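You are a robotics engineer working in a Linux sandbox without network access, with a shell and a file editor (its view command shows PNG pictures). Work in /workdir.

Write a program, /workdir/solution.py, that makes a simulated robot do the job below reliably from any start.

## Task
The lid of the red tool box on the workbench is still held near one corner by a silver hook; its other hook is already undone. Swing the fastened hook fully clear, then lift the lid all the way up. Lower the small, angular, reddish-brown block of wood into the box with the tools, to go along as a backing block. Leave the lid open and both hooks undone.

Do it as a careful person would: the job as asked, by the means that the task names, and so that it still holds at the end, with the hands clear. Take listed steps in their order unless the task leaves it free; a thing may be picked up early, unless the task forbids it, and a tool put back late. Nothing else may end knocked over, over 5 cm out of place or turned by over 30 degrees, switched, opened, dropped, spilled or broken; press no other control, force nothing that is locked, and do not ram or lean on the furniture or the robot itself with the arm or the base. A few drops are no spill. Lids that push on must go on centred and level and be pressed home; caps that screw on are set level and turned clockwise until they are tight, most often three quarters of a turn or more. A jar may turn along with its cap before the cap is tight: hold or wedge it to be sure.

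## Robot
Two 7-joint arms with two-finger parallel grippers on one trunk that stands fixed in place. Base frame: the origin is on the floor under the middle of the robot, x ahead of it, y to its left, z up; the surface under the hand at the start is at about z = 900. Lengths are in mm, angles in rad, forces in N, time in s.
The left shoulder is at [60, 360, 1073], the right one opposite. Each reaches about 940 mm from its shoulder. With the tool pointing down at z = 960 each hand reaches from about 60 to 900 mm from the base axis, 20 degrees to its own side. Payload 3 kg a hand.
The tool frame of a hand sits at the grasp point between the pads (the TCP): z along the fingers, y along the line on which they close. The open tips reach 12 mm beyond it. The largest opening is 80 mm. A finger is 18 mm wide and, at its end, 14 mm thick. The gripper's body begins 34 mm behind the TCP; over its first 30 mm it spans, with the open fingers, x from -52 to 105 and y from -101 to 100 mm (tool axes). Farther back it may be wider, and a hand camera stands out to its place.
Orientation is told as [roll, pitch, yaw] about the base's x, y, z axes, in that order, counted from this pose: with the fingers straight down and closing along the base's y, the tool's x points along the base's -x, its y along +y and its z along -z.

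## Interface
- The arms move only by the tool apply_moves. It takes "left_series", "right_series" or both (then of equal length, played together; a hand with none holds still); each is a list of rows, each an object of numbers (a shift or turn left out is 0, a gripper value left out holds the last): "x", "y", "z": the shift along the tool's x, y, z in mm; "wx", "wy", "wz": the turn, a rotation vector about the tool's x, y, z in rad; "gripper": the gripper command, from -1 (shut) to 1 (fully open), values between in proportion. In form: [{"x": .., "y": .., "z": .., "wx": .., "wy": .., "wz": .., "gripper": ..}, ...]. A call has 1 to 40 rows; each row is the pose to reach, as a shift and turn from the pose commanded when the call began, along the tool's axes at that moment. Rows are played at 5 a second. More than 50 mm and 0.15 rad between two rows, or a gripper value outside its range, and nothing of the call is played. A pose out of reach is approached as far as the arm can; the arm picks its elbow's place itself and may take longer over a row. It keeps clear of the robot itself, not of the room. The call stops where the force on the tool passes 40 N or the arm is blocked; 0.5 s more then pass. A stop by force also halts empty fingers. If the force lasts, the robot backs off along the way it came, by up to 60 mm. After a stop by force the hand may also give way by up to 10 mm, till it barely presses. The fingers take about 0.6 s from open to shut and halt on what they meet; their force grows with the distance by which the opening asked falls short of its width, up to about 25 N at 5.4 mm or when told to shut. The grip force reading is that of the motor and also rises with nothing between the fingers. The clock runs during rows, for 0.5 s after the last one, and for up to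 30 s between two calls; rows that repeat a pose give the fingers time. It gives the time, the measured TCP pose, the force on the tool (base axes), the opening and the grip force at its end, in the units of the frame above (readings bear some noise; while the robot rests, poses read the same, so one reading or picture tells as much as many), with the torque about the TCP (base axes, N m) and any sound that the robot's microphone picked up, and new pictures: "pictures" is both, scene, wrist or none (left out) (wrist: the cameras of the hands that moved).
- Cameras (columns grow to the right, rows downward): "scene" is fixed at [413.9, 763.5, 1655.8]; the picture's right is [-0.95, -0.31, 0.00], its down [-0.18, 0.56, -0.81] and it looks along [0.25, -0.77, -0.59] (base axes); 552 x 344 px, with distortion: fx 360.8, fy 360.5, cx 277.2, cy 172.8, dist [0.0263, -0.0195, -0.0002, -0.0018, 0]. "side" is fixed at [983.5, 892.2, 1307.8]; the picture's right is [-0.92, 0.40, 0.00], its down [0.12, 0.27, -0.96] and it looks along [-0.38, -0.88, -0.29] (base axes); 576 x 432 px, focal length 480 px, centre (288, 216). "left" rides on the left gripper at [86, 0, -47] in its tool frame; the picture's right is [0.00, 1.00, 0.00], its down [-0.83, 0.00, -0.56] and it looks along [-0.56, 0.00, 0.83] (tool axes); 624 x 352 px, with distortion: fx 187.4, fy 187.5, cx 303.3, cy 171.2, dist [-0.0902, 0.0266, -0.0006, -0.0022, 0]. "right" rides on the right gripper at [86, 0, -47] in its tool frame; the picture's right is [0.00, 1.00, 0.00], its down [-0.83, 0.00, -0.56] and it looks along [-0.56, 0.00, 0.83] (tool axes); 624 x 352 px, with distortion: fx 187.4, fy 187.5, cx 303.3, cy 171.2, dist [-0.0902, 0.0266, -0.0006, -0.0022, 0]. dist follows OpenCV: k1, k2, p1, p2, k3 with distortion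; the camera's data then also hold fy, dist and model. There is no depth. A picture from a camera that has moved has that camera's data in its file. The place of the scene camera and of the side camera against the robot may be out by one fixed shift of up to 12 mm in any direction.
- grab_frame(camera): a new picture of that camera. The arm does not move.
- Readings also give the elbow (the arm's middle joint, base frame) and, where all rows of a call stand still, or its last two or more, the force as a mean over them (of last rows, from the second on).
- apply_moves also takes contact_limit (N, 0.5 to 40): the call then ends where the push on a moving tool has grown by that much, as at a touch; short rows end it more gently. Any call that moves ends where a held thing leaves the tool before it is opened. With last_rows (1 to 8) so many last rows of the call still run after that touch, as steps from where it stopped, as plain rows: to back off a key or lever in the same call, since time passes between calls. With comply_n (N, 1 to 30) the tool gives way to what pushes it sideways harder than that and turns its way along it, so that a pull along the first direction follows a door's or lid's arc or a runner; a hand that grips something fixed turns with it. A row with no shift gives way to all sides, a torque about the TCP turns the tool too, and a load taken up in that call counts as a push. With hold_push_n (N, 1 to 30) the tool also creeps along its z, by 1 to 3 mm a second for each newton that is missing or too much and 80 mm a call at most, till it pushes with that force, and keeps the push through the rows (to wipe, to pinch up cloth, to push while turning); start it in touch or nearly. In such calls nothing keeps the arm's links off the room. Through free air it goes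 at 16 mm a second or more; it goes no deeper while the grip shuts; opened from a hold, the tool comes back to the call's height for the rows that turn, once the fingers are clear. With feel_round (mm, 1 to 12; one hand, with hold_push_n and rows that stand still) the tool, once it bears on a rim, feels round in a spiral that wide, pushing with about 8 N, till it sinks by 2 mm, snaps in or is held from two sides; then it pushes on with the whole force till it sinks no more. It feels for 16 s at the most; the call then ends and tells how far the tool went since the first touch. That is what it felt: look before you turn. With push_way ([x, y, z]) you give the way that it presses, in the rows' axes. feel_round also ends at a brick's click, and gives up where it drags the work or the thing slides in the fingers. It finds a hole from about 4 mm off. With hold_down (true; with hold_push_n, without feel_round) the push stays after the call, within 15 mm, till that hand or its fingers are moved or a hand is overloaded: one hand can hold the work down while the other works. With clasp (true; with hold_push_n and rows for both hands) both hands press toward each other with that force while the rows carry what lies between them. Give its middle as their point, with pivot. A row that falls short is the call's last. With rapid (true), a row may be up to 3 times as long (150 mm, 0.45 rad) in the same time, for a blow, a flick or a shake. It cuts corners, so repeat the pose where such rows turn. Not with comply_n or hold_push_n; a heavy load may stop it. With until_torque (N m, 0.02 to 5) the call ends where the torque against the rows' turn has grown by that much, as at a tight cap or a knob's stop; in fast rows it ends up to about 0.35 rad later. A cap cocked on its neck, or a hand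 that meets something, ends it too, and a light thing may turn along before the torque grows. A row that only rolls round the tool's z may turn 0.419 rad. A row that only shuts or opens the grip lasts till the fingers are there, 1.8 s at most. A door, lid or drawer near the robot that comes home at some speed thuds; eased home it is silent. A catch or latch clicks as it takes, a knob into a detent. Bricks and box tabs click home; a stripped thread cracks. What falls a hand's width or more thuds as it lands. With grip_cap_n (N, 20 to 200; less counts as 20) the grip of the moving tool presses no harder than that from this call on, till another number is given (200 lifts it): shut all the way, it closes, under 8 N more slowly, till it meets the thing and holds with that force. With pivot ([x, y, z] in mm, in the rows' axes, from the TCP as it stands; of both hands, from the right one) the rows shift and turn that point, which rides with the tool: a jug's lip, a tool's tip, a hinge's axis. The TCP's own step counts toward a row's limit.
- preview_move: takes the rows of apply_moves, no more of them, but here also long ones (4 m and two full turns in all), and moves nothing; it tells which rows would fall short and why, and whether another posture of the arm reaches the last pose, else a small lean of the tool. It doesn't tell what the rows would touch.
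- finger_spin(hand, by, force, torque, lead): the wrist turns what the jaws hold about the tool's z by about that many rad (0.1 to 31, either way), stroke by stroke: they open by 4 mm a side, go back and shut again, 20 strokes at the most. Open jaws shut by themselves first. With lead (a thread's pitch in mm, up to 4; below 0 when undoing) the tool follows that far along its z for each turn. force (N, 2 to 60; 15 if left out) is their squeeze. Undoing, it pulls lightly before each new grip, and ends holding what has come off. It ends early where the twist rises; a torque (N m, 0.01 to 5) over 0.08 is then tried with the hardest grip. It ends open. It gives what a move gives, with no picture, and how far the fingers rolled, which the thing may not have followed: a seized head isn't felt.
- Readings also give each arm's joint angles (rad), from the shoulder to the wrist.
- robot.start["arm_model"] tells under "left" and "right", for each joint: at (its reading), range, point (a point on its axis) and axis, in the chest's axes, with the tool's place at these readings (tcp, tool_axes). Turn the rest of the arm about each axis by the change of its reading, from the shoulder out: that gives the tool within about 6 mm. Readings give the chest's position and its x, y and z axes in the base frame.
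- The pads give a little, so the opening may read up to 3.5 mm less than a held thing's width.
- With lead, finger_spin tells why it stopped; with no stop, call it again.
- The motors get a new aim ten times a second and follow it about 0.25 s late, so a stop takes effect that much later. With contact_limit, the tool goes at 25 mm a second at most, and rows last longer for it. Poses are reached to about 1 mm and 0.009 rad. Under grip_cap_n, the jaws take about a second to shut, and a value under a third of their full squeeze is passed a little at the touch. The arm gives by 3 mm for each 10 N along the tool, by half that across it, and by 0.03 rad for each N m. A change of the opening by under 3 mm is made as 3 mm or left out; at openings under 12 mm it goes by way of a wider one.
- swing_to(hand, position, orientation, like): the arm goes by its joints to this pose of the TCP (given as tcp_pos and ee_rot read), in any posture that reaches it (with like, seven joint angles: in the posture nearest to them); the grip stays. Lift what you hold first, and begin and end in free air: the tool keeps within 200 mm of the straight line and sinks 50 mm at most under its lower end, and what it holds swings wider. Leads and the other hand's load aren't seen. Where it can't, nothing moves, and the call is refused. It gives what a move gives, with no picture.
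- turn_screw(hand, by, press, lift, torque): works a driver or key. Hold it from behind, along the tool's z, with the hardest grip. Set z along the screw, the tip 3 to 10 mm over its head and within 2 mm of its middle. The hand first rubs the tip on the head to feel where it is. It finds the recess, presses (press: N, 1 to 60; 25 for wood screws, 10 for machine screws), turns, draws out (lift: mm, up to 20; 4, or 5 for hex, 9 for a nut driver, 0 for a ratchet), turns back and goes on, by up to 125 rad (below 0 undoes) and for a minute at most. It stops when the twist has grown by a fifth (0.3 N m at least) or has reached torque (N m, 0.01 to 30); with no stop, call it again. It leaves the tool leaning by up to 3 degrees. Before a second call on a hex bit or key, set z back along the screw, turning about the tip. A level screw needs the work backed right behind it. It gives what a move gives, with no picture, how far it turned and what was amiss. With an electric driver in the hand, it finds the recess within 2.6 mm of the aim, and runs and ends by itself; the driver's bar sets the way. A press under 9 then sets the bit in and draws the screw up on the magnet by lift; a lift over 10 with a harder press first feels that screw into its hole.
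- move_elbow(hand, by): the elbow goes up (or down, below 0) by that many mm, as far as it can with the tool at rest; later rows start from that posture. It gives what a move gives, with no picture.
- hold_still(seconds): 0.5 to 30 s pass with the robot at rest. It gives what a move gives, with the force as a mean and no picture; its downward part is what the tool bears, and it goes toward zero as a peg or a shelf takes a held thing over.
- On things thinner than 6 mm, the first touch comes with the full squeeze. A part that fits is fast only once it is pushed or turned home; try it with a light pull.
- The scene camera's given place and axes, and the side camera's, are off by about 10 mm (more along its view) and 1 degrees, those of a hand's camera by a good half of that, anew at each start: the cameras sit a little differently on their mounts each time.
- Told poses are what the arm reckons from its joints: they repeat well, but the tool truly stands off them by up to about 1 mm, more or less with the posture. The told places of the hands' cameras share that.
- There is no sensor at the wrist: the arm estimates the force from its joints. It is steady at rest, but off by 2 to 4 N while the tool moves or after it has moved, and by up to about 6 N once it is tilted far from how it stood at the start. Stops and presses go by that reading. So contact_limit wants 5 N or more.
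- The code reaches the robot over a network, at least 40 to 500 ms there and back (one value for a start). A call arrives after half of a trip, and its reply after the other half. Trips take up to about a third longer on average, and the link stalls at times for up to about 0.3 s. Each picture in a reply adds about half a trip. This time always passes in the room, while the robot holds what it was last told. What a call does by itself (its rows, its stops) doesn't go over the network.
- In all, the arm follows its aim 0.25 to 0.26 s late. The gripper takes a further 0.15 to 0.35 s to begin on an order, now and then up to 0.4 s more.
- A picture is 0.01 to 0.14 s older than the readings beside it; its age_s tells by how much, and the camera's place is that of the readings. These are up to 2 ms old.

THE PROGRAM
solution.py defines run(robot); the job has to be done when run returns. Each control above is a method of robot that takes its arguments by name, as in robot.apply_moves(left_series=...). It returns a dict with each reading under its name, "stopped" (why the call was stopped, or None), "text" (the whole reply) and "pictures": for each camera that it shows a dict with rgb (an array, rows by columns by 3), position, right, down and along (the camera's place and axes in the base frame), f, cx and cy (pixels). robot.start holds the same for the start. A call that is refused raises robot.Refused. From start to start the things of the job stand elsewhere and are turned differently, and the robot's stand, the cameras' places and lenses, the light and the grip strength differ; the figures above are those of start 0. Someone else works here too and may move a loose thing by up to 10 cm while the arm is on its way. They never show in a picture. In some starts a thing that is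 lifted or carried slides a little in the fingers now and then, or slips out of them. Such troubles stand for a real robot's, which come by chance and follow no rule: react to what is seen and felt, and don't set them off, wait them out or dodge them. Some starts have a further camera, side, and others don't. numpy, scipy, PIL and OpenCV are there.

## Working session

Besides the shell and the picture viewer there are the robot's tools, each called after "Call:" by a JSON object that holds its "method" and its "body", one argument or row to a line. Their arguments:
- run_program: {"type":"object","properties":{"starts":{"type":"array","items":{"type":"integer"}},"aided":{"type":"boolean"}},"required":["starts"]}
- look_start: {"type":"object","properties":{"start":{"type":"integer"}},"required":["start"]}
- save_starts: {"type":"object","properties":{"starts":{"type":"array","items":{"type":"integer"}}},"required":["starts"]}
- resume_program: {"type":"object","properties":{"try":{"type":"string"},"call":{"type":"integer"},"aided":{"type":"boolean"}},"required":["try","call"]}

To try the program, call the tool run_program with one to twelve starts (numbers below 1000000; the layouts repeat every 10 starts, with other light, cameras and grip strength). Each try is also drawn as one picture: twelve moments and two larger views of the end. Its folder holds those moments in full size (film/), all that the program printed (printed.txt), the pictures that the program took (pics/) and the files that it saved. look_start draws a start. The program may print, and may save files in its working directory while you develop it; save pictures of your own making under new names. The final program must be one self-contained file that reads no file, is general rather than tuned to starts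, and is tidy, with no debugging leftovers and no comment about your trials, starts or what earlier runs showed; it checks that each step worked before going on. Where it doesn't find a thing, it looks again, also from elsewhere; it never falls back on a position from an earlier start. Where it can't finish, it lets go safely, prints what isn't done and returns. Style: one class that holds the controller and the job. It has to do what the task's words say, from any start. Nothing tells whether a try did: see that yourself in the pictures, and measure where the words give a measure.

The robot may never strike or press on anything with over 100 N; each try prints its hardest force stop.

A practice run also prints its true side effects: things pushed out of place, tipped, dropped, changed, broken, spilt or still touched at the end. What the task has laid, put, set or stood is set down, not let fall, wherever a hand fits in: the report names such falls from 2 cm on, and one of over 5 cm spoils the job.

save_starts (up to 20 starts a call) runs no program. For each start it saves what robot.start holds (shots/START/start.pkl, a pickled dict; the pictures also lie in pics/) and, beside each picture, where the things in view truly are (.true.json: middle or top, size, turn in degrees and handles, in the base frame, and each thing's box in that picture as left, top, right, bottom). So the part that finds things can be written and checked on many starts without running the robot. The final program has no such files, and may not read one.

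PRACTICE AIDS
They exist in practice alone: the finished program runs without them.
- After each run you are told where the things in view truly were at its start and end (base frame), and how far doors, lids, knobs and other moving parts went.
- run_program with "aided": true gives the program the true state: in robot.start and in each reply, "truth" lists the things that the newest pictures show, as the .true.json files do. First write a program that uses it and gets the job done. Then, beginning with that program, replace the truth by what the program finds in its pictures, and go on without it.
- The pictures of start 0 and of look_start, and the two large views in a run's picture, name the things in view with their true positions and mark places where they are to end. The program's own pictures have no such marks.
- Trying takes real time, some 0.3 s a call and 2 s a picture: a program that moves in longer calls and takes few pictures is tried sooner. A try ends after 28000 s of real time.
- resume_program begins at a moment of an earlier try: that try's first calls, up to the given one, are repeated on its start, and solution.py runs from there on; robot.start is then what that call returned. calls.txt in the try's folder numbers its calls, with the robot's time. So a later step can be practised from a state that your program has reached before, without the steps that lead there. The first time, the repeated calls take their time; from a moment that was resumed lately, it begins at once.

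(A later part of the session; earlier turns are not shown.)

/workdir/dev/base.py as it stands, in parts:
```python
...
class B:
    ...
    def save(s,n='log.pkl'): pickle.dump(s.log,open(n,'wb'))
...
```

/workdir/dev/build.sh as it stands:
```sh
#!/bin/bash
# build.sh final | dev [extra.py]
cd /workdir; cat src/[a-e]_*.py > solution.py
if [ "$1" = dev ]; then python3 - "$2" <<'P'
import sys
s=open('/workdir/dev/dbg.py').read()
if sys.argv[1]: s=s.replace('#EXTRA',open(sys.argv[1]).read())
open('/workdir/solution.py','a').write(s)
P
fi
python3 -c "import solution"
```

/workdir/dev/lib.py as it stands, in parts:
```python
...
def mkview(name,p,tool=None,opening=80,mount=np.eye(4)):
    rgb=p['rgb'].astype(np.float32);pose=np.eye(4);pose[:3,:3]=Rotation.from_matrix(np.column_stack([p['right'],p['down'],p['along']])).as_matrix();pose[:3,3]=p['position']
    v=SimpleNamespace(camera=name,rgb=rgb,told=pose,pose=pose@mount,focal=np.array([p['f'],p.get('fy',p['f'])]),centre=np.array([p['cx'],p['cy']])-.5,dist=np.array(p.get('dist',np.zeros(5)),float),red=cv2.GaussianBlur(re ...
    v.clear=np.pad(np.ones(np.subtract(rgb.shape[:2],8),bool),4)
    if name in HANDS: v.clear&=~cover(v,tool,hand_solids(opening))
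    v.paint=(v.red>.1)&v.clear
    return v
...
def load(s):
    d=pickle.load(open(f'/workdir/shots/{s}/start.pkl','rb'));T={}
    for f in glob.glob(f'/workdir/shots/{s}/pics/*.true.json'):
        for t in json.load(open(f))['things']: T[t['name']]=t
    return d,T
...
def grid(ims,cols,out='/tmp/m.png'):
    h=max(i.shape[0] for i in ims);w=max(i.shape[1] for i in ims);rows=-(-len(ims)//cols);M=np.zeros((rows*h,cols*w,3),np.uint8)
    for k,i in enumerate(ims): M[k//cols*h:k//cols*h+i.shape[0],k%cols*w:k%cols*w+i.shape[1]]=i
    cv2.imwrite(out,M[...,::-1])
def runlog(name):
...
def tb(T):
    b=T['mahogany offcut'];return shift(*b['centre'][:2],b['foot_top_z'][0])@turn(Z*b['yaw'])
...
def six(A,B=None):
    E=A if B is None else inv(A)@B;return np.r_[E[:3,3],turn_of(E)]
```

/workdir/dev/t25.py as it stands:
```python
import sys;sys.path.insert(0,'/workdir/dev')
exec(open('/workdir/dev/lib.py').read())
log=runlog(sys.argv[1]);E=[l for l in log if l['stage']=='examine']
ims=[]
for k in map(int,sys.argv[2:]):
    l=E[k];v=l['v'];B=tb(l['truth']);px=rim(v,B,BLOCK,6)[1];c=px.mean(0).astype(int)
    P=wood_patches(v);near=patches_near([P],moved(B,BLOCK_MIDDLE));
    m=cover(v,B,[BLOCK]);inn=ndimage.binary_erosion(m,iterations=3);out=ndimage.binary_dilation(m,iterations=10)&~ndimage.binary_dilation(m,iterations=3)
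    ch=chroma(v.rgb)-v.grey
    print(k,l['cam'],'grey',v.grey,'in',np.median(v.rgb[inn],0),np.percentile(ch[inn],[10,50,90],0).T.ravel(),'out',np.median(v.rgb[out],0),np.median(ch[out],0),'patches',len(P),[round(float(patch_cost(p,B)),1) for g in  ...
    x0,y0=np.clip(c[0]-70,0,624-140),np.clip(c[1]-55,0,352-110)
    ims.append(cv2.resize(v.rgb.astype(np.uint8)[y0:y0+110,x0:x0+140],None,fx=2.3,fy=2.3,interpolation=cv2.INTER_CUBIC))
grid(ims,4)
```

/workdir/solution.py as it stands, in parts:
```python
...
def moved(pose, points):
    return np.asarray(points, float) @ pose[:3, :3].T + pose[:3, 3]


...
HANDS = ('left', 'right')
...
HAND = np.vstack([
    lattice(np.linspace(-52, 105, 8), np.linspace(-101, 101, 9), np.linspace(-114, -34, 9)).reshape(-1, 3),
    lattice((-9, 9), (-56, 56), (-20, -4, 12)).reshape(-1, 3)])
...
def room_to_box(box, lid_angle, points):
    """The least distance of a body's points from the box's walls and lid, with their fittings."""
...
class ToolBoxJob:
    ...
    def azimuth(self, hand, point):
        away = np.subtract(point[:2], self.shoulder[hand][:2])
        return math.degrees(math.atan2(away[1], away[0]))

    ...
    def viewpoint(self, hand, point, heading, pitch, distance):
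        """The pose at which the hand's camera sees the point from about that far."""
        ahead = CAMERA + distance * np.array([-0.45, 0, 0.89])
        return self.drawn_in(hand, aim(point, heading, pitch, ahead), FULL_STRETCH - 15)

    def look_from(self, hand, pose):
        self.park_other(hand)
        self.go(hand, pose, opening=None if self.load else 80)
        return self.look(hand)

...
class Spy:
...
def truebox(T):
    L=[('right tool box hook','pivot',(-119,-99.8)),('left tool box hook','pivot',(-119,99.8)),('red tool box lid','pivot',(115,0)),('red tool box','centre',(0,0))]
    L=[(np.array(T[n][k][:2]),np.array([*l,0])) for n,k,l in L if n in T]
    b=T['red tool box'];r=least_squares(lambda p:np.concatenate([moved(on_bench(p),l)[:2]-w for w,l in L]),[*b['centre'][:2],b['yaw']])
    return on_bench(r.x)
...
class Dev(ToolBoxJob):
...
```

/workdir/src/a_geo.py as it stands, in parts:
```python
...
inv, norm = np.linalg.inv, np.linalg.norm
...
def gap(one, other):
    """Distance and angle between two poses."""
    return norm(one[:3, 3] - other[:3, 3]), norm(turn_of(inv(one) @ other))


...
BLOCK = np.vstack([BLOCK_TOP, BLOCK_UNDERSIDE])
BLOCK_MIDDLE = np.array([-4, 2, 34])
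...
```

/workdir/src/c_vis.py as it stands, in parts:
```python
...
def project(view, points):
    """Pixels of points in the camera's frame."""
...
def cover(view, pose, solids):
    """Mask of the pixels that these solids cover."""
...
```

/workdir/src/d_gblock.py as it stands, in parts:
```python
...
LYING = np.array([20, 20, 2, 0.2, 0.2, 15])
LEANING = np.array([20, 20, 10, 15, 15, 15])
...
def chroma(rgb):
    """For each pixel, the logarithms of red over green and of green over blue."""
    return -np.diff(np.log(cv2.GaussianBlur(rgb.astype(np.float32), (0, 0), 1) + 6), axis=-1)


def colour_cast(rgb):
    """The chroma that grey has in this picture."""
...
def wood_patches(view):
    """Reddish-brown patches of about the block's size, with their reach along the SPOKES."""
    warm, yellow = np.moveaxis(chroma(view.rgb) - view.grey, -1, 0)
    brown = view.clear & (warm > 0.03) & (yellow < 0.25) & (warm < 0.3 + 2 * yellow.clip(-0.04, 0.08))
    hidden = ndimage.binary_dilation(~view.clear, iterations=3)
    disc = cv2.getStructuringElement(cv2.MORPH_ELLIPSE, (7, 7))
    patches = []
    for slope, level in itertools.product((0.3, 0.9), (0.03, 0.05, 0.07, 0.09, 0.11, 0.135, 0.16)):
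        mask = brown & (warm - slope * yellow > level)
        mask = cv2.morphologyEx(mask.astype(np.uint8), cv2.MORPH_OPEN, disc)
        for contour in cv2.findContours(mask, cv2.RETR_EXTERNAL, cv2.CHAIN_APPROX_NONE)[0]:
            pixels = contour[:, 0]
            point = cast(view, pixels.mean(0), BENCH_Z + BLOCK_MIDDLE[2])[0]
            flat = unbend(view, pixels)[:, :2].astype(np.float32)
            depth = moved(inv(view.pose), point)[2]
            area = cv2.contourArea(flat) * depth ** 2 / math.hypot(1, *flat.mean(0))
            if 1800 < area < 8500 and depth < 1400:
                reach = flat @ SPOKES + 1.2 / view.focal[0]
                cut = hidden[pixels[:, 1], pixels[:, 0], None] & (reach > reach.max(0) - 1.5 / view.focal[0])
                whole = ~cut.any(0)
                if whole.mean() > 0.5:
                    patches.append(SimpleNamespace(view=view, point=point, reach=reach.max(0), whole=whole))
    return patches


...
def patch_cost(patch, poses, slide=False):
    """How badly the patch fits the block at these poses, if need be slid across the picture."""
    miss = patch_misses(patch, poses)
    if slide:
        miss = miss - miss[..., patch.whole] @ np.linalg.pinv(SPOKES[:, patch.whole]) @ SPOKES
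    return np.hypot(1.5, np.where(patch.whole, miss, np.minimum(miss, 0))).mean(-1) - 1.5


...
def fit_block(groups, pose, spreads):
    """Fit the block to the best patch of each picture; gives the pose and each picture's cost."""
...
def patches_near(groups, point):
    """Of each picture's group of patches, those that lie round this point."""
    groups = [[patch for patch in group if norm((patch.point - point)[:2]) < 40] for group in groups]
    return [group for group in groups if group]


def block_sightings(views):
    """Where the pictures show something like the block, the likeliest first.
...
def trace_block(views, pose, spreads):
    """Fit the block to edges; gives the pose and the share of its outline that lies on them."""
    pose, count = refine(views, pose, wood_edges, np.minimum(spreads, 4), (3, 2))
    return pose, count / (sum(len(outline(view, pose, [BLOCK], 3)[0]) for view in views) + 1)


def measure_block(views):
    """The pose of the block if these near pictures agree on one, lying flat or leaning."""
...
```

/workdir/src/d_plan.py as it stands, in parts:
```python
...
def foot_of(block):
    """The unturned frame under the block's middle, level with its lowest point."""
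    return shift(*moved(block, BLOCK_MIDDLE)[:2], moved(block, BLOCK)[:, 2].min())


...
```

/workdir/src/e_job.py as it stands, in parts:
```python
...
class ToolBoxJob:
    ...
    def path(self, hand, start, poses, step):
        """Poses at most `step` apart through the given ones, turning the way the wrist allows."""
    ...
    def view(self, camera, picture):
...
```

View /tmp/m.png

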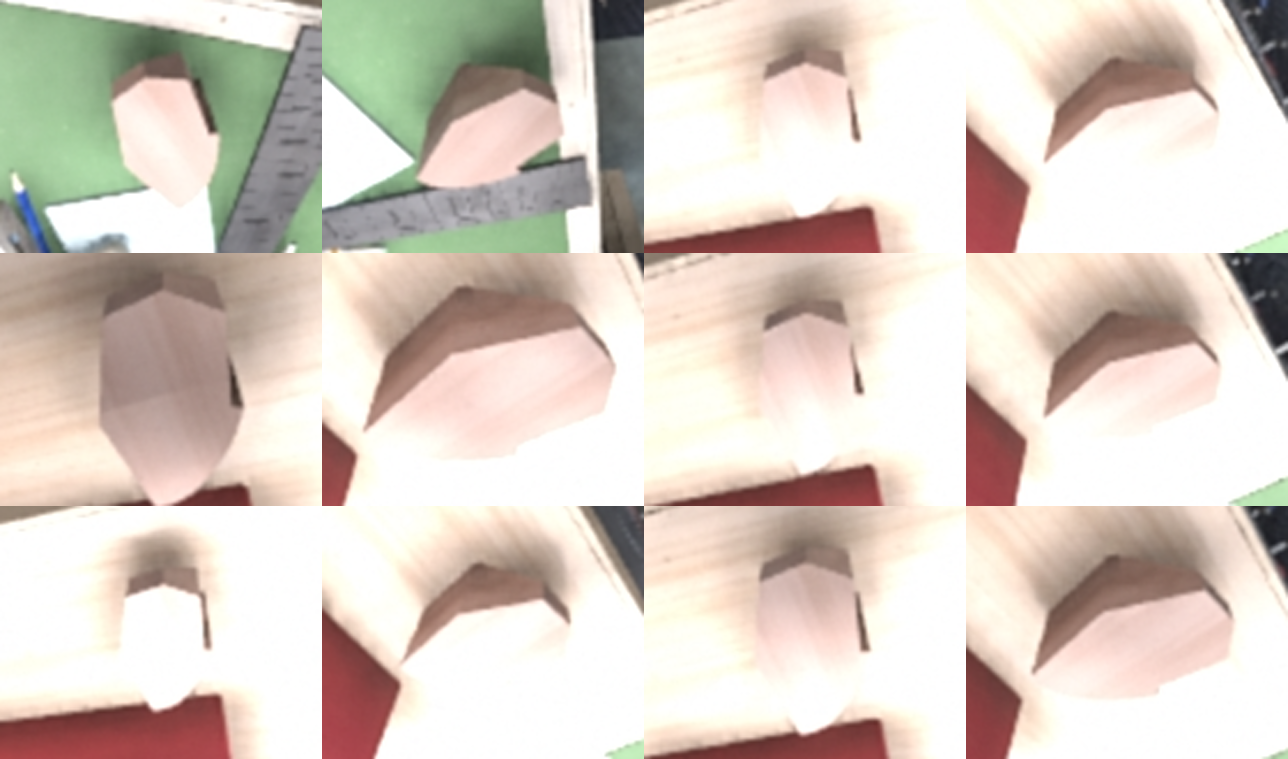

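```bash
cd /workdir; grep -nE -B3 '^< deliver' runs/020_start70/trace.txt | cut -c1-120; grep -nE -B3 '^< deliver.*-> True' runs/020_start77/trace.txt | cut -c1-120 | head -4; dev/build.sh dev; cat >> solution.py <<'P'


def run(robot):
    spy=Spy(robot);start=dict(robot.start)
    start.setdefault('arm_model',pickle.load(open('/workdir/shots/0/start.pkl','rb'))['arm_model'])
    start['pictures']={c:spy.grab_frame(camera=c)['pictures'][c] for c in('scene','left','right')}
    spy.start=start;job=Dev(spy);job.box=truebox(spy.truth);job.lid_angle=105
    point=np.array(spy.truth['mahogany offcut']['centre'])
    with contextlib.redirect_stdout(io.StringIO()):
      for hand in HANDS:
        for pitch,far in [(5,260),(5,190),(-15,190),(-25,230)]:
            for side in (-70,-35,0,35,70):
                heading=job.azimuth(hand,point)+side
                pose=job.viewpoint(hand,point,heading,pitch,far)
                if room_to_box(job.box,105,moved(pose,HAND))>30 and moved(pose,HAND)[:,2].min()>1010:
                    job.stage=(hand,pitch,far,side);job.look_from(hand,pose)
    pickle.dump(job.log,open('log.pkl','wb'))
P
```

```text
90-< touch (0.0s) past 0.3
91- [81] 176.8 left n=1 p[620.6 101.  945.7] F[-1.3 -1.6 -1.1] op 71.6 q[ 0.3  0.3  0.1  2.1  0.1  0.5 -0.3]
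92- [82] 179.5 left n=10 p[ 620.8  101.  1069.6] F[ 0.   0.2 -0.9] op 71.6 q[ 0.3  0.1  0.1  2.   0.1  0.8 -0.3]
93:< deliver (0.2s) [618.2 104.1 900.    0.    0.  140. ] inbox [-220.2  152.6    0.9] err [0.7 0.4 0.  0.  0.  1. ] til
226-< touch (0.0s) past -3.3
227- [191] 457.4 left n=1 p[740.5 100.8 949.3] F[-0.4 -0.2  0.4] op 71.8 q[ 0.1  0.7  0.4  1.5 -0.3  1.   0.2]
228- [192] 460.2 left n=10 p[ 740.1  101.1 1069.3] F[ 0.  -1.8 -1.4] op 71.8 q[ 0.1  0.6  0.4  1.3 -0.2  1.2  0.1]
229:< deliver (0.3s) [736.9 103.2 900.    0.    0.  160. ] inbox [-191.1  315.     0. ] err [-4.1 -3.   0.   0.   0.   2
```

Call:
{"method": "resume_program", "body": {
  "try": "020_start70",
  "call": 82,
  "aided": true
}}

```text
start 70: the program ran to its end; ended at 315 s after 84 calls; force stops 0; side effects: none; picture: runs/021_start70/film.png
truly, at the start (base frame, mm): right tool box hook middle [501.0, -145.0, 1007.0], turned to 0.0 degrees (shut 0.0, open 80.0); red tool box lid middle [659.0, -159.0, 1049.0], turned to -0.0 degrees (shut 0.0, open 105.0); mahogany offcut middle [882.0, 373.0, 933.0], turned -180.0 degrees; red tool box middle [659.0, -160.0, 957.0], turned -47.0 degrees; left tool box hook middle [637.0, -17.0, 988.0], turned to 80.0 degrees (shut 0.0, open 80.0)
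truly, at the end (base frame, mm): right tool box hook middle [492.0, -156.0, 988.0], turned to 80.0 degrees (shut 0.0, open 80.0); red tool box lid middle [781.0, -289.0, 1118.0], turned to 105.0 degrees (shut 0.0, open 105.0); mahogany offcut middle [619.0, 104.0, 930.0], turned 139.0 degrees; red tool box middle [659.0, -161.0, 957.0], turned -46.0 degrees; left tool box hook middle [637.0, -18.0, 988.0], turned to 80.0 degrees (shut 0.0, open 80.0); adjustable spanner middle [611.0, -112.0, 912.0], turned 44.0 degrees; fret spacing card middle [811.0, 176.0, 902.0], turned 163.0 degrees; flat screwdriver middle [655.0, -157.0, 919.0], turned 44.0 degrees; blue bar clamp pad middle [491.0, 80.0, 747.0], slid to -0.0 (shut 0.0, open 25.0); blue bar clamp jaw middle [463.0, 53.0, 734.0], slid to 0.0 (shut 0.0, open 420.0); blue bar clamp middle [552.0, 141.0, 734.0], turned -135.0 degrees; blue bar clamp handle middle [424.0, 13.0, 747.0], turned to -0.0 degrees (shut 0.0, open 360.0); outer handscrew handle middle [934.0, 48.0, 926.0], turned to -0.0 degrees (shut 0.0, open 360.0); blue pencil middle [921.0, 220.0, 906.0], turned 153.0 degrees; water pump pliers middle [701.0, -204.0, 912.0], turned 44.0 degrees; blue masking tape roll middle [971.0, 121.0, 971.0], turned -135.0 degrees
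truly, parts that move: right tool box hook turns from 0 (shut) to 80 (open) degrees: 0 at the start, 0 to 80 on the way, 80 at the end; red tool box lid turns from 0 (shut) to 105 (open) degrees: -0 at the start, -0 to 105 on the way, 105 at the end; left tool box hook turns from 0 (shut) to 80 (open) degrees: 80 at the start, 80 to 80 on the way, 80 at the end; outer handscrew handle turns from 0 (shut) to 360 (open) degrees: -0 at the start, -0 to -0 on the way, -0 at the end; blue bar clamp pad slides from 0 (shut) to 25 (open) mm: -0 at the start, -0 to -0 on the way, -0 at the end; handscrew jaw turns from -12 (shut) to 38 (open) degrees: -0 at the start, -0 to -0 on the way, -0 at the end; inner handscrew handle turns from 0 (shut) to 360 (open) degrees: -0 at the start, -0 to -0 on the way, 0 at the end; blue bar clamp jaw slides from 0 (shut) to 420 (open) mm: 0 at the start, 0 to 0 on the way, 0 at the end
```

```bash
cd /workdir; ls runs/021_start70; cat runs/021_start70/printed.txt | tail -5; cat > dev/t26.py <<'P'
exec(open('/workdir/dev/lib.py').read())
old=pickle.load(open('/workdir/runs/020_start70/log.pkl','rb'));mounts=old[-1]['mounts'];grey={}
for l in old: grey.setdefault(l['cam'],colour_cast(l['pic']['rgb'])) if l['cam'] not in grey else 0
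log=pickle.load(open('/workdir/runs/021_start70/log.pkl','rb'));ims=[]
for l in log:
    v=mkview(l['cam'],l['pic'],l['tool'],l['opening'],mounts[l['cam']]);v.grey=grey[l['cam']]
    B=tb(l['truth']);near=patches_near([wood_patches(v)],moved(B,BLOCK_MIDDLE))
    inn=ndimage.binary_erosion(cover(v,B,[BLOCK]),iterations=3)
    print(l['stage'],np.median(v.rgb[inn],0),'mean',round(float(v.rgb.mean())),'cost',min([round(float(patch_cost(p,B)),1) for g in near for p in g],default=None))
    ims.append(cv2.resize(v.rgb.astype(np.uint8),None,fx=1/3,fy=1/3,interpolation=cv2.INTER_AREA))
grid(ims,6)
P
python3 dev/t26.py
```

```text
calls.txt
film
film.png
log.pkl
pics
printed.txt
solution.py
('left', 5, 260, -70) [234. 202. 194.] mean 133 cost 0.6
('left', 5, 260, -35) [255. 254. 250.] mean 163 cost None
('left', 5, 260, 0) [255. 254. 249.] mean 158 cost None
('left', 5, 260, 35) [255. 254. 251.] mean 155 cost 10.1
('left', 5, 260, 70) [254. 242. 232.] mean 147 cost 8.6
('left', 5, 190, -70) [181. 155. 148.] mean 127 cost 1.3
('left', 5, 190, -35) [177. 151. 145.] mean 157 cost 1.1
('left', 5, 190, 0) [222. 191. 183.] mean 160 cost 4.9
('left', 5, 190, 35) [249. 215. 207.] mean 151 cost 2.7
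('left', 5, 190, 70) [254. 225. 216.] mean 156 cost 3.4
('left', -15, 190, -70) [206. 177. 171.] mean 131 cost 1.0
('left', -15, 190, -35) [238. 206. 198.] mean 155 cost 0.7
('left', -15, 190, 0) [190. 162. 155.] mean 167 cost 0.5
('left', -15, 190, 35) [200. 172. 165.] mean 147 cost 0.7
('left', -15, 190, 70) [254. 226. 217.] mean 160 cost 5.3
('left', -25, 230, -70) [225. 195. 188.] mean 129 cost 0.9
('left', -25, 230, -35) [228. 196. 189.] mean 138 cost 0.8
('left', -25, 230, 0) [235. 202. 194.] mean 162 cost 3.1
('left', -25, 230, 35) [220. 190. 183.] mean 145 cost 0.5
('left', -25, 230, 70) [220. 190. 183.] mean 133 cost 0.8
('right', 5, 260, -70) [251. 228. 221.] mean 143 cost 2.1
('right', 5, 260, -35) [238. 211. 204.] mean 132 cost 1.6
('right', 5, 260, 0) [227. 200. 193.] mean 125 cost 0.7
('right', 5, 260, 35) [224. 197. 190.] mean 139 cost 1.2
('right', 5, 260, 70) [204. 177. 170.] mean 139 cost 0.7
('right', 5, 190, -70) [172. 149. 144.] mean 140 cost 0.5
('right', 5, 190, -35) [193. 168. 163.] mean 126 cost 0.6
('right', 5, 190, 0) [193.5 169.  163. ] mean 122 cost 0.8
('right', 5, 190, 35) [203. 176. 169.] mean 139 cost 0.7
('right', 5, 190, 70) [149. 127. 121.] mean 142 cost 0.7
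('right', -15, 190, -70) [223. 194. 186.] mean 155 cost 0.6
('right', -15, 190, -35) [182. 158. 152.] mean 123 cost 0.8
('right', -15, 190, 0) [205. 179. 173.] mean 127 cost 0.8
('right', -15, 190, 35) [203. 177. 171.] mean 135 cost 0.8
('right', -15, 190, 70) [213. 186. 179.] mean 141 cost 0.9
('right', -25, 230, -70) [232. 204. 197.] mean 141 cost 0.9
('right', -25, 230, -35) [244. 214. 207.] mean 142 cost 0.8
('right', -25, 230, 0) [202.  176.5 170. ] mean 121 cost 1.1
('right', -25, 230, 35) [173. 151. 146.] mean 110 cost 0.7
('right', -25, 230, 70) [199. 173. 167.] mean 120 cost 0.9
```

View /tmp/m.png

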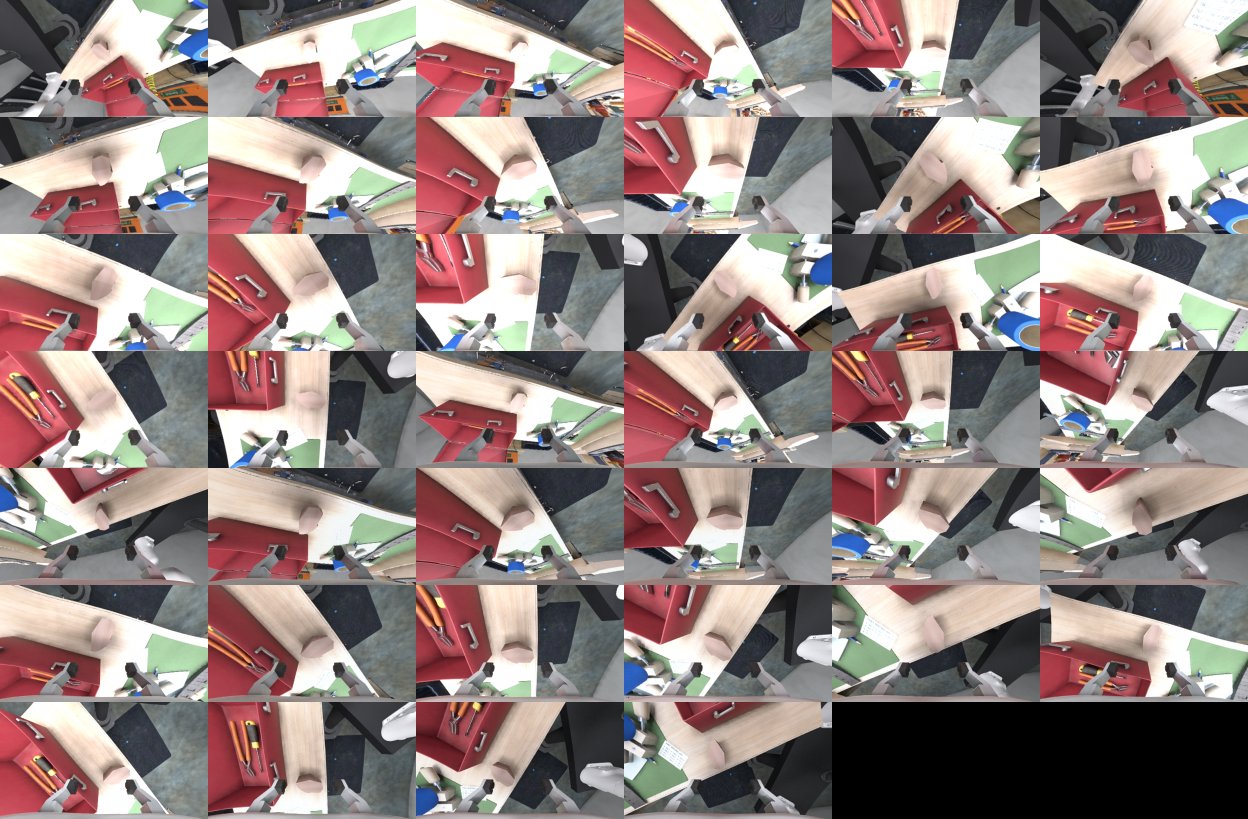

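```bash
cd /workdir; echo follow total $(cat runs/01[2-8]*/trace.txt runs/020*/trace.txt | grep -c '^< follow_block'); grep -B3 -H '^< follow_block None' runs/01[2-8]*/trace.txt runs/020*/trace.txt | grep -E 'follow_block None' | cut -c6-110 | sed -E 's/ +/ /g'; echo examine None: $(grep -c '^< examine.*None' runs/01[2458]*/trace.txt runs/020*/trace.txt | grep -v ':0' | sed 's/runs\///; s/\/trace.txt//'); python3 dev/t25.py 020_start77 0 1 8 9 10 11 14 15 20 21 22 23 | cut -c1-50,118-200
```

```text
follow total 198
012_start30/trace.txt:< follow_block None truth [ 849. 295. 902. -0. -0. -177.] tilt 0
012_start34/trace.txt:< follow_block None truth [780. 222. 902. 0. 0. -39.] tilt 0
012_start36/trace.txt:< follow_block None truth [ 857. 285. 902. -0. -0. -136.] tilt 0
013_start35/trace.txt:< follow_block None truth [599. -17. 900. 0. 0. 144.] tilt 0
015_start44/trace.txt:< follow_block None truth [793. 219. 902. 0. 0. -45.] tilt 0
015_start48/trace.txt:< follow_block None truth [ 873. 263. 902. -0. -0. -178.] tilt 0
016_start54/trace.txt:< follow_block None truth [764. 236. 902. 0. 0. -48.] tilt 0
020_start73/trace.txt:< follow_block None truth [ 889. 304. 902. -0. -0. -159.] tilt 0
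020_start74/trace.txt:< follow_block None truth [786. 226. 902. 0. 0. -44.] tilt 0
020_start77/trace.txt:< follow_block None truth [844. 242. 902. 0. 0. 176.] tilt 0
020_start78/trace.txt:< follow_block None truth [ 902. 276. 902. -0. -0. -179.] tilt 0
examine None: 012_start30:3 020_start70:14 020_start73:1 020_start77:8 020_start80:2
0 left grey [-0.04  0.05] in [253. 238. 219.] [0.0hes 28 [4.6, 8.7, 11.6, 5.6, 9.3]
1 left grey [-0.04  0.05] in [211. 187. 172.] [0.1hes 24 [1.5, 1.4, 1.5, 2.2, 1.9, 1.9, 3.4, 4.1]
8 left grey [-0.04  0.05] in [254. 252. 234.] [ 0.] patches 19 []
9 left grey [-0.04  0.05] in [215. 190. 175.] [0.1hes 13 [1.3, 1.0, 1.1, 1.7, 1.8, 2.8]
10 left grey [-0.04  0.05] in [250. 222. 205.] [0.patches 21 [5.0, 7.6, 9.2, 10.6, 12.5, 6.4, 8.2, 9.9]
11 left grey [-0.04  0.05] in [200. 177. 162.] [0.ches 8 [1.5, 1.4, 1.4, 1.6, 2.1, 2.5]
14 left grey [-0.04  0.05] in [252. 230. 211.] [0.ches 24 [5.2, 7.3, 9.6, 5.6, 7.8, 10.4]
15 left grey [-0.04  0.05] in [225. 199. 183.] [0.ches 19 [1.1, 1.1, 1.4, 2.5, 1.8, 4.3, 5.5]
20 left grey [-0.04  0.05] in [242. 214. 198.] [0.ches 31 [5.3, 5.9, 7.8, 11.3, 9.5]
21 left grey [-0.04  0.05] in [220. 195. 179.] [0.es 27 [1.7, 0.7, 0.7, 1.5, 7.4, 7.1, 0.9, 1.3]
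22 left grey [-0.04  0.05] in [151. 132. 120.] [0.es 22 [0.9, 0.7, 1.3, 1.4, 3.2]
23 left grey [-0.04  0.05] in [211. 187. 172.] [0.es 13 [1.6, 0.9, 0.9, 1.0, 1.3, 1.2]
```

View /tmp/m.png

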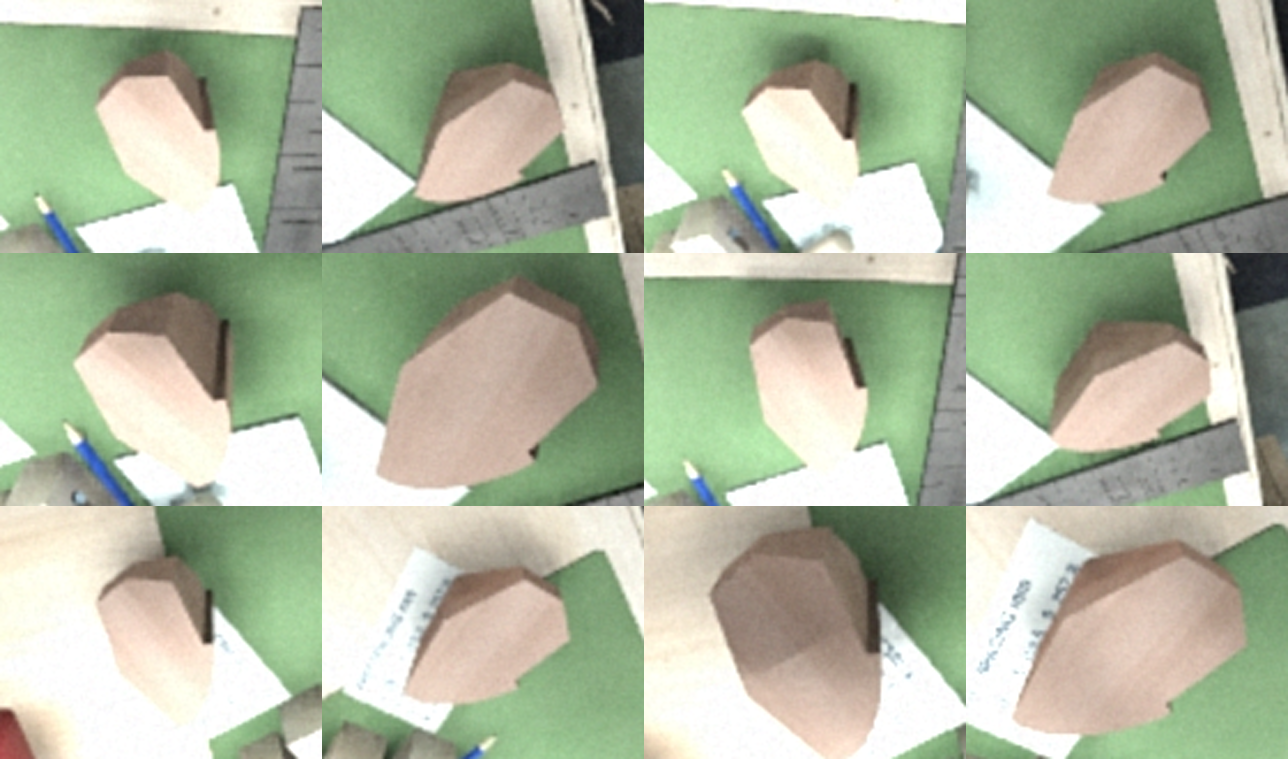

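```bash
cd /workdir; cat > dev/t27.py <<'P'
# cache all examine pairs and pick views with truth
exec(open('/workdir/dev/lib.py').read())
pairs=[];singles=[]
for d in sorted(glob.glob('runs/01[2458]_*')+glob.glob('runs/020_*')):
    name=os.path.basename(d);log=runlog(name);E=[l for l in log if l['stage']=='examine']
    for a,b in zip(E[::2],E[1::2]):
        if 'mahogany offcut' not in a['truth']: continue
        t=b['truth']['mahogany offcut'];B=tb(b['truth'])
        px=[project(l['v'],moved(inv(l['v'].pose),t['centre'])) for l in (a,b)]
        near=all(norm(l['v'].pose[:3,3]-t['centre'])<380 and abs(p[0]-303)<130 and abs(p[1]-150)<110 for l,p in zip((a,b),px))
        for l in(a,b):
            l['v'].rgb=l['v'].rgb.astype(np.uint8);l['v'].red=l['v'].paint=None
        pairs.append(dict(name=name,n=b['n'],views=[a['v'],b['v']],t=t,B=B,near=near))
pickle.dump(pairs,open('/tmp/pairs.pkl','wb'));print(len(pairs),sum(p['near'] for p in pairs))
P
python3 dev/t27.py
cat > dev/t28.py <<'P'
exec(open('/workdir/dev/lib.py').read())
from multiprocessing import Pool
P=pickle.load(open('/tmp/pairs.pkl','rb'))
def f(k):
    p=P[k]
    for v in p['views']: v.rgb=v.rgb.astype(np.float32)
    r=measure_block(p['views'])
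    if r is None: return None
    return norm((moved(r,BLOCK).max(0)/2+moved(r,BLOCK).min(0)/2-p['t']['centre'])[2:]),six(p['B'],r)
R=Pool(2).map(f,range(len(P)));ok=[]
for k,(p,r) in enumerate(zip(P,R)):
    if r is None:
        if p['near']: print(k,p['name'],p['n'],'None',p['t']['centre'],p['t']['tilt'])
    elif p['t']['tilt']<10 and (abs(r[1][:3]).max()>7 or abs(r[1][3:]).max()>6): print(k,p['name'],p['n'],'OFF',r[1],p['t']['tilt'],p['near'])
    elif p['t']['tilt']<10: ok.append(r[1])
print('found',sum(r is not None for r in R),'of',sum(p['near'] for p in P),'rms',np.sqrt(np.mean(np.square(ok),0)))
P
OMP_NUM_THREADS=1 python3 dev/t28.py
```

```text
148 139
3 012_start30 113 None [654.0, 141.0, 930.0] 0
4 012_start30 121 None [654.0, 141.0, 930.0] 0
25 012_start36 122 OFF [ 6.64  3.68  3.11  3.45 -7.24  0.57] 0 True
42 014_start35 143 OFF [ 6.34  0.88  1.6   1.53 -6.89 -1.14] 0 True
44 014_start39 91 OFF [ 5.89  1.18  5.78  2.73 -6.41 -3.39] 3 True
49 015_start41 90 OFF [ 1.14 15.94  4.6  17.64 -1.68  0.9 ] 0 True
66 015_start46 122 OFF [ 6.2   4.65  2.74  5.18 -6.88 -0.73] 0 True
86 020_start70 90 None [619.0, 104.0, 930.0] 0
87 020_start70 94 None [619.0, 104.0, 930.0] 0
88 020_start70 102 None [619.0, 104.0, 930.0] 0
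89 020_start70 106 None [619.0, 104.0, 930.0] 0
90 020_start70 116 None [619.0, 104.0, 930.0] 0
92 020_start70 128 None [619.0, 104.0, 930.0] 0
94 020_start70 142 None [619.0, 104.0, 930.0] 0
101 020_start71 90 OFF [ 0.25 18.18  0.48 18.23 -0.08  1.8 ] 0 True
106 020_start73 107 None [699.0, 85.0, 930.0] 0
119 020_start77 59 None [847.0, 267.0, 933.0] 0
123 020_start77 112 None [844.0, 242.0, 933.0] 0
124 020_start77 116 None [844.0, 242.0, 933.0] 0
126 020_start77 145 None [843.0, 262.0, 933.0] 0
129 020_start77 200 None [732.0, 102.0, 933.0] 4
130 020_start77 204 None [732.0, 102.0, 933.0] 4
131 020_start77 212 None [732.0, 102.0, 933.0] 4
141 020_start80 59 None [882.0, 373.0, 933.0] 0
143 020_start80 99 None [658.0, 144.0, 930.0] 0
147 020_start81 90 OFF [ 2.91 19.28  3.58 18.65 -4.04  0.71] 0 True
found 120 of 139 rms [1.5  1.17 1.71 1.06 1.05 0.7 ]
```

```bash
cd /workdir; cat > dev/t29.py <<'P'
exec(open('/workdir/dev/lib.py').read())
P=pickle.load(open('/tmp/pairs.pkl','rb'))
for k in map(int,sys.argv[1:]):
    p=P[k];V=p['views']
    for v in V: v.rgb=v.rgb.astype(np.float32)
    mid=moved(p['B'],BLOCK_MIDDLE)
    tc=[min([round(float(patch_cost(q,p['B'])),1) for g in patches_near([wood_patches(v)],mid) for q in g],default=None) for v in V]
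    S=block_sightings(V);out=[]
    for s in S[:3]:
        t=f'[d {norm(s.point-mid):.0f} merit {s.merit:.2f} groups {len(s.groups)}'
        if len(s.groups)==2 and norm(s.point-mid)<50:
            F=sorted([(c.mean(),c,pose) for pose,c in (fit_block(s.groups,f,LYING) for f in s.poses)],key=lambda x:x[0])[0]
            pose,share=trace_block(V,F[2],LYING);t+=f' cost {F[1]} share {share:.2f} err {six(p["B"],pose)[[0,1,2,5]].round(0)}'
        out.append(t+']')
    print(k,tc,'trueshare',[round(float(trace_block([v],p['B'],LYING)[1]),2) for v in V],*out)
P
python3 dev/t29.py 3 4 87 90 106 119 123 124 126 129 130 131 141 143
```

```text
3 [7.6, 8.4] trueshare [0.81, 0.68] [d 30 merit 0.51 groups 2 cost [16.74  2.22] share 0.18 err [ 1. 60. 23. 30.]] [d 391 merit 0.35 groups 1]
4 [6.0, 2.4] trueshare [0.8, 0.83] [d 6 merit 0.74 groups 2 cost [2.97 2.61] share 0.34 err [ 19.  -1.   5. 161.]]
87 [0.8, 2.9] trueshare [0.85, 0.77] [d 1 merit 0.99 groups 2 cost [0.96 2.14] share 0.58 err [ 1. -1. -2. -1.]]
90 [8.2, 2.6] trueshare [0.67, 0.79] [d 7 merit 0.64 groups 2 cost [7.37 0.69] share 0.65 err [ 1. -1. -3. -2.]] [d 127 merit 0.39 groups 1]
106 [12.4, 0.4] trueshare [0.63, 0.9] [d 4 merit 1.01 groups 2 cost [8.93 2.62] share 0.32 err [ 19.  -3.   7. 161.]] [d 409 merit 0.36 groups 1]
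119 [4.6, 1.4] trueshare [0.86, 0.93] [d 8 merit 0.88 groups 2 cost [4.91 0.48] share 0.89 err [-1. -1.  1. -0.]] [d 365 merit 0.41 groups 1] [d 886 merit 0.38 groups 1]
123 [None, 1.0] trueshare [0.81, 0.9] [d 6 merit 0.66 groups 1] [d 754 merit 0.52 groups 1] [d 295 merit 0.36 groups 1]
124 [5.0, 1.4] trueshare [0.91, 0.9] [d 7 merit 0.73 groups 2 cost [4.8  0.21] share 0.88 err [-2. -1.  2. -1.]] [d 881 merit 0.68 groups 1] [d 113 merit 0.41 groups 1]
126 [5.2, 1.1] trueshare [0.78, 0.9] [d 8 merit 0.79 groups 2 cost [5.17 0.28] share 0.85 err [-2. -0.  2. -1.]] [d 157 merit 0.50 groups 1] [d 209 merit 0.45 groups 2]
129 [5.3, 0.7] trueshare [0.91, 0.8] [d 3 merit 0.79 groups 2 cost [4.93 0.6 ] share 0.75 err [0. 0. 3. 1.]] [d 156 merit 0.60 groups 1] [d 165 merit 0.37 groups 1]
130 [0.7, 0.9] trueshare [0.91, 0.71] [d 6 merit 1.17 groups 2 cost [0.38 0.61] share 0.65 err [-0.  0.  3.  0.]]
131 [6.7, 0.6] trueshare [0.97, 0.82] [d 3 merit 0.65 groups 2 cost [6.03 0.71] share 0.75 err [ 0.  1.  2. -0.]] [d 166 merit 0.56 groups 2] [d 1183 merit 0.43 groups 1]
141 [5.9, 1.1] trueshare [0.79, 0.94] [d 8 merit 0.81 groups 2 cost [5.85 0.5 ] share 0.86 err [-1. -1. -0.  1.]] [d 353 merit 0.66 groups 1]
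143 [11.6, 1.9] trueshare [0.64, 0.88] [d 7 merit 0.51 groups 2 cost [9.43 1.09] share 0.74 err [-0. -1. -2. -1.]]
```

```bash
cd /workdir; python3 - <<'P'
def sub(path, old, new):
    s=open(path).read()
    assert s.count(old)==1, (path, old, s.count(old))
    open(path,'w').write(s.replace(old,new))
B='src/d_gblock.py'
sub(B,'''    warm, yellow = np.moveaxis(chroma(view.rgb) - view.grey, -1, 0)
''','''    warm, yellow = np.moveaxis(chroma(view.rgb) - view.grey, -1, 0)
    red, green, _ = np.moveaxis(cv2.GaussianBlur(view.rgb, (0, 0), 1), -1, 0)
    warm = np.where((red > 246) & (green < 246), warm.clip(0.17), warm)     # clipped red reads too low
''')
P
OMP_NUM_THREADS=1 python3 dev/t28.py | grep -v OFF; python3 dev/t29.py 3 4 87 90 106 119 123 124 126 129 130 131 141 143 | cut -c1-130
```

```text
6 012_start30 135 None [654.0, 141.0, 930.0] 0
7 012_start30 152 None [657.0, 139.0, 930.0] 0
86 020_start70 90 None [619.0, 104.0, 930.0] 0
87 020_start70 94 None [619.0, 104.0, 930.0] 0
88 020_start70 102 None [619.0, 104.0, 930.0] 0
89 020_start70 106 None [619.0, 104.0, 930.0] 0
90 020_start70 116 None [619.0, 104.0, 930.0] 0
92 020_start70 128 None [619.0, 104.0, 930.0] 0
94 020_start70 142 None [619.0, 104.0, 930.0] 0
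106 020_start73 107 None [699.0, 85.0, 930.0] 0
119 020_start77 59 None [847.0, 267.0, 933.0] 0
123 020_start77 112 None [844.0, 242.0, 933.0] 0
124 020_start77 116 None [844.0, 242.0, 933.0] 0
126 020_start77 145 None [843.0, 262.0, 933.0] 0
131 020_start77 212 None [732.0, 102.0, 933.0] 4
141 020_start80 59 None [882.0, 373.0, 933.0] 0
143 020_start80 99 None [658.0, 144.0, 930.0] 0
found 122 of 139 rms [1.48 1.16 1.76 1.05 1.03 0.71]
3 [0.3, 2.6] trueshare [0.81, 0.68] [d 4 merit 1.16 groups 2 cost [0.53 1.31] share 0.74 err [-0. -0. -2. -0.]] [d 373 merit 0.53 
4 [1.5, 1.0] trueshare [0.8, 0.83] [d 3 merit 1.22 groups 2 cost [1.14 0.26] share 0.74 err [ 0. -0. -3. -1.]] [d 117 merit 0.44 g
87 [0.8, 2.1] trueshare [0.85, 0.77] [d 1 merit 1.18 groups 2 cost [0.88 1.46] share 0.56 err [ 1. -1. -2. -1.]]
90 [6.1, 0.7] trueshare [0.67, 0.79] [d 3 merit 0.67 groups 2 cost [5.9  0.46] share 0.65 err [ 1. -1. -2. -1.]] [d 127 merit 0.39
106 [10.5, 0.4] trueshare [0.63, 0.9] [d 3 merit 0.85 groups 2 cost [9.8  0.52] share 0.75 err [ 0. -2. -0. -1.]] [d 409 merit 0.3
119 [4.4, 1.4] trueshare [0.86, 0.93] [d 8 merit 0.89 groups 2 cost [4.7  0.49] share 0.90 err [-1. -1.  1.  0.]] [d 880 merit 0.5
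123 [None, 1.0] trueshare [0.81, 0.9] [d 6 merit 0.66 groups 1] [d 754 merit 0.52 groups 1] [d 295 merit 0.36 groups 1]
124 [5.0, 1.4] trueshare [0.91, 0.9] [d 7 merit 0.73 groups 2 cost [4.8  0.22] share 0.88 err [-2. -1.  2. -1.]] [d 880 merit 0.68
126 [5.1, 1.1] trueshare [0.78, 0.9] [d 8 merit 0.79 groups 2 cost [5.08 0.28] share 0.85 err [-2. -0.  2. -1.]] [d 860 merit 0.68
129 [3.6, 0.7] trueshare [0.91, 0.8] [d 4 merit 0.83 groups 2 cost [3.31 0.6 ] share 0.75 err [0. 0. 3. 1.]] [d 156 merit 0.60 gro
130 [1.0, 0.9] trueshare [0.91, 0.71] [d 6 merit 1.15 groups 2 cost [0.3  0.55] share 0.67 err [-0.  0.  3.  0.]]
131 [5.1, 0.8] trueshare [0.97, 0.82] [d 4 merit 0.81 groups 2 cost [4.91 0.54] share 0.74 err [ 0.  1.  2. -0.]] [d 166 merit 0.5
141 [5.9, 1.2] trueshare [0.79, 0.94] [d 8 merit 0.81 groups 2 cost [5.79 0.51] share 0.86 err [-1. -1. -0.  1.]] [d 353 merit 0.6
143 [6.9, 0.4] trueshare [0.64, 0.88] [d 4 merit 0.74 groups 2 cost [6.88 0.28] share 0.75 err [-0. -1. -1. -1.]]
```

```bash
cd /workdir; python3 - <<'P'
s=open('src/d_gblock.py').read()
a=s.index("    red, green, _ = np.moveaxis(cv2.GaussianBlur(view.rgb"); b=s.index("        mask = cv2.morphologyEx(mask")
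s=s[:a]+'''    red, green, _ = np.moveaxis(cv2.GaussianBlur(view.rgb, (0, 0), 1), -1, 0)
    unclipped = np.where((red > 246) & (green < 246), warm.clip(0.17), warm)
    brown = view.clear & (unclipped > 0.03) & (yellow < 0.25) & (warm < 0.3 + 2 * yellow.clip(-0.04, 0.08))
    tints = warm - 0.3 * yellow, warm - 0.9 * yellow, unclipped - 0.8 * yellow
    hidden = ndimage.binary_dilation(~view.clear, iterations=3)
    disc = cv2.getStructuringElement(cv2.MORPH_ELLIPSE, (7, 7))
    patches = []
    for tint, level in itertools.product(tints, (0.03, 0.05, 0.07, 0.09, 0.11, 0.135, 0.16)):
        mask = brown & (tint > level)
'''+s[b:]
s=s.replace('''        mask = brown & (tint > level)
        mask = cv2.morphologyEx(mask.astype(np.uint8), cv2.MORPH_OPEN, disc)
''','''        mask = cv2.morphologyEx((brown & (tint > level)).astype(np.uint8), cv2.MORPH_OPEN, disc)
''')
open('src/d_gblock.py','w').write(s)
P
cat > dev/t30.py <<'P'
exec(open('/workdir/dev/lib.py').read())
from multiprocessing import Pool
P=pickle.load(open('/tmp/pairs.pkl','rb'))
def f(k):
    p=P[k];views=p['views'];out=[]
    for v in views: v.rgb=v.rgb.astype(np.float32)
    for s in block_sightings(views)[:3]:
        if len(s.groups)<2: continue
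        fits=[]
        for flat,(spreads,doubt) in itertools.product(s.poses,[(LYING,0),(LEANING,.25)]):
            pose,costs=fit_block(s.groups,flat,spreads)
            if not doubt or pose[2,:3]@flat[2,:3]<math.cos(math.radians(6)): fits.append((costs.mean()+doubt,costs,doubt,pose,spreads))
        for c,costs,doubt,pose,spreads in sorted(fits,key=lambda f:f[0])[:6]:
            pose,share=trace_block(views,pose,spreads)
            out.append((k,norm(moved(pose,BLOCK_MIDDLE)-p['t']['centre']),*gap(p['B'],pose),p['t']['tilt'],costs.min(),costs.max(),doubt,share,foot_of(pose)[2,3]-900))
    return out
R=np.array(sum(Pool(2).map(f,range(len(P))),[]));np.save('/tmp/cands.npy',R)
P
OMP_NUM_THREADS=1 python3 dev/t30.py; python3 - <<'P'
import numpy as np
np.set_printoptions(precision=2,suppress=True,linewidth=170)
R=np.load('/tmp/cands.npy');R=R[(R[:,9]>-8)]
other=R[R[:,1]>60];wrong=R[(R[:,1]<=60)&(R[:,4]<10)&(R[:,3]>25)]
print('k dmid dpos dang tilt cmin cmax doubt share z');print('other things');print(other[np.argsort(-other[:,8])][:5]);print('wrong pose');w=wrong[wrong[:,5]<2];print(w[np.argsort(-w[:,8])][:10])
good=R[(R[:,2]<8)&(R[:,3]<6)]
best=np.array([max(good[good[:,0]==k],key=lambda r:r[8]) for k in np.unique(good[:,0])]);print(len(best),'right, lowest shares');print(best[np.argsort(best[:,8])][:8]);print('highest cmin',np.sort(best[:,5])[-4:])
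P
```

```text
k dmid dpos dang tilt cmin cmax doubt share z
other things
[[ 137.    771.77  805.17  115.4     0.      0.92    3.13    0.25    0.74    2.91]
 [  41.   1199.75 1199.95  175.86    1.      2.1     5.16    0.25    0.72    6.31]
 [  41.   1220.57 1222.16  179.99    1.      2.92    6.15    0.      0.68    3.17]
 [  37.    879.63  852.84  108.08    0.      2.87   20.59    0.25    0.67    0.73]
 [  41.   1225.21 1227.97  179.99    1.      3.57    4.85    0.      0.67    2.3 ]]
wrong pose
[[ 15.     9.93  26.08  37.48   0.     1.45   1.8    0.25   0.71  -4.24]
 [108.    10.82  29.25  43.77   0.     1.12   1.5    0.25   0.69   2.26]
 [145.    10.22  22.51  33.46   0.     1.56   1.71   0.25   0.69   1.64]
 [ 19.     6.11  39.04 169.67   0.     0.79   2.71   0.25   0.68   4.45]
 [ 63.     8.96  44.87  86.18   0.     0.75   1.24   0.25   0.67  -7.75]
 [ 54.    10.82  26.43  35.34   0.     1.09   1.5    0.25   0.67  -2.97]
 [101.    15.1   30.29  55.39   0.     0.69   2.45   0.25   0.66   3.81]
 [ 15.     9.9   26.23  37.49   0.     1.53   1.69   0.25   0.65  -3.43]
 [ 57.     6.26   3.64 171.32   0.     0.93   2.74   0.     0.65   3.02]
 [ 78.     7.45  37.38 175.31   4.     1.31   2.59   0.25   0.65   3.47]]
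129 right, lowest shares
[[ 87.     3.68   2.4    0.72   0.     0.92   1.5    0.     0.57  -1.93]
 [130.     6.28   3.23   0.12   4.     0.38   0.61   0.     0.65   3.17]
 [ 90.     3.14   3.12   1.36   0.     0.44   5.64   0.     0.66  -2.66]
 [ 32.     6.94   1.5    0.45   0.     0.99   1.34   0.     0.71   5.33]
 [131.     5.73   2.35   0.23   4.     0.6    5.62   0.     0.73   2.22]
 [ 51.     9.1    3.52   0.15   0.     0.89   2.12   0.     0.73   4.57]
 [  4.     4.49   2.72   1.18   0.     0.25   1.13   0.     0.74  -2.69]
 [132.     5.97   2.64   0.07   4.     0.68   2.36   0.     0.75   2.52]]
highest cmin [0.99 1.47 1.72 1.86]
```

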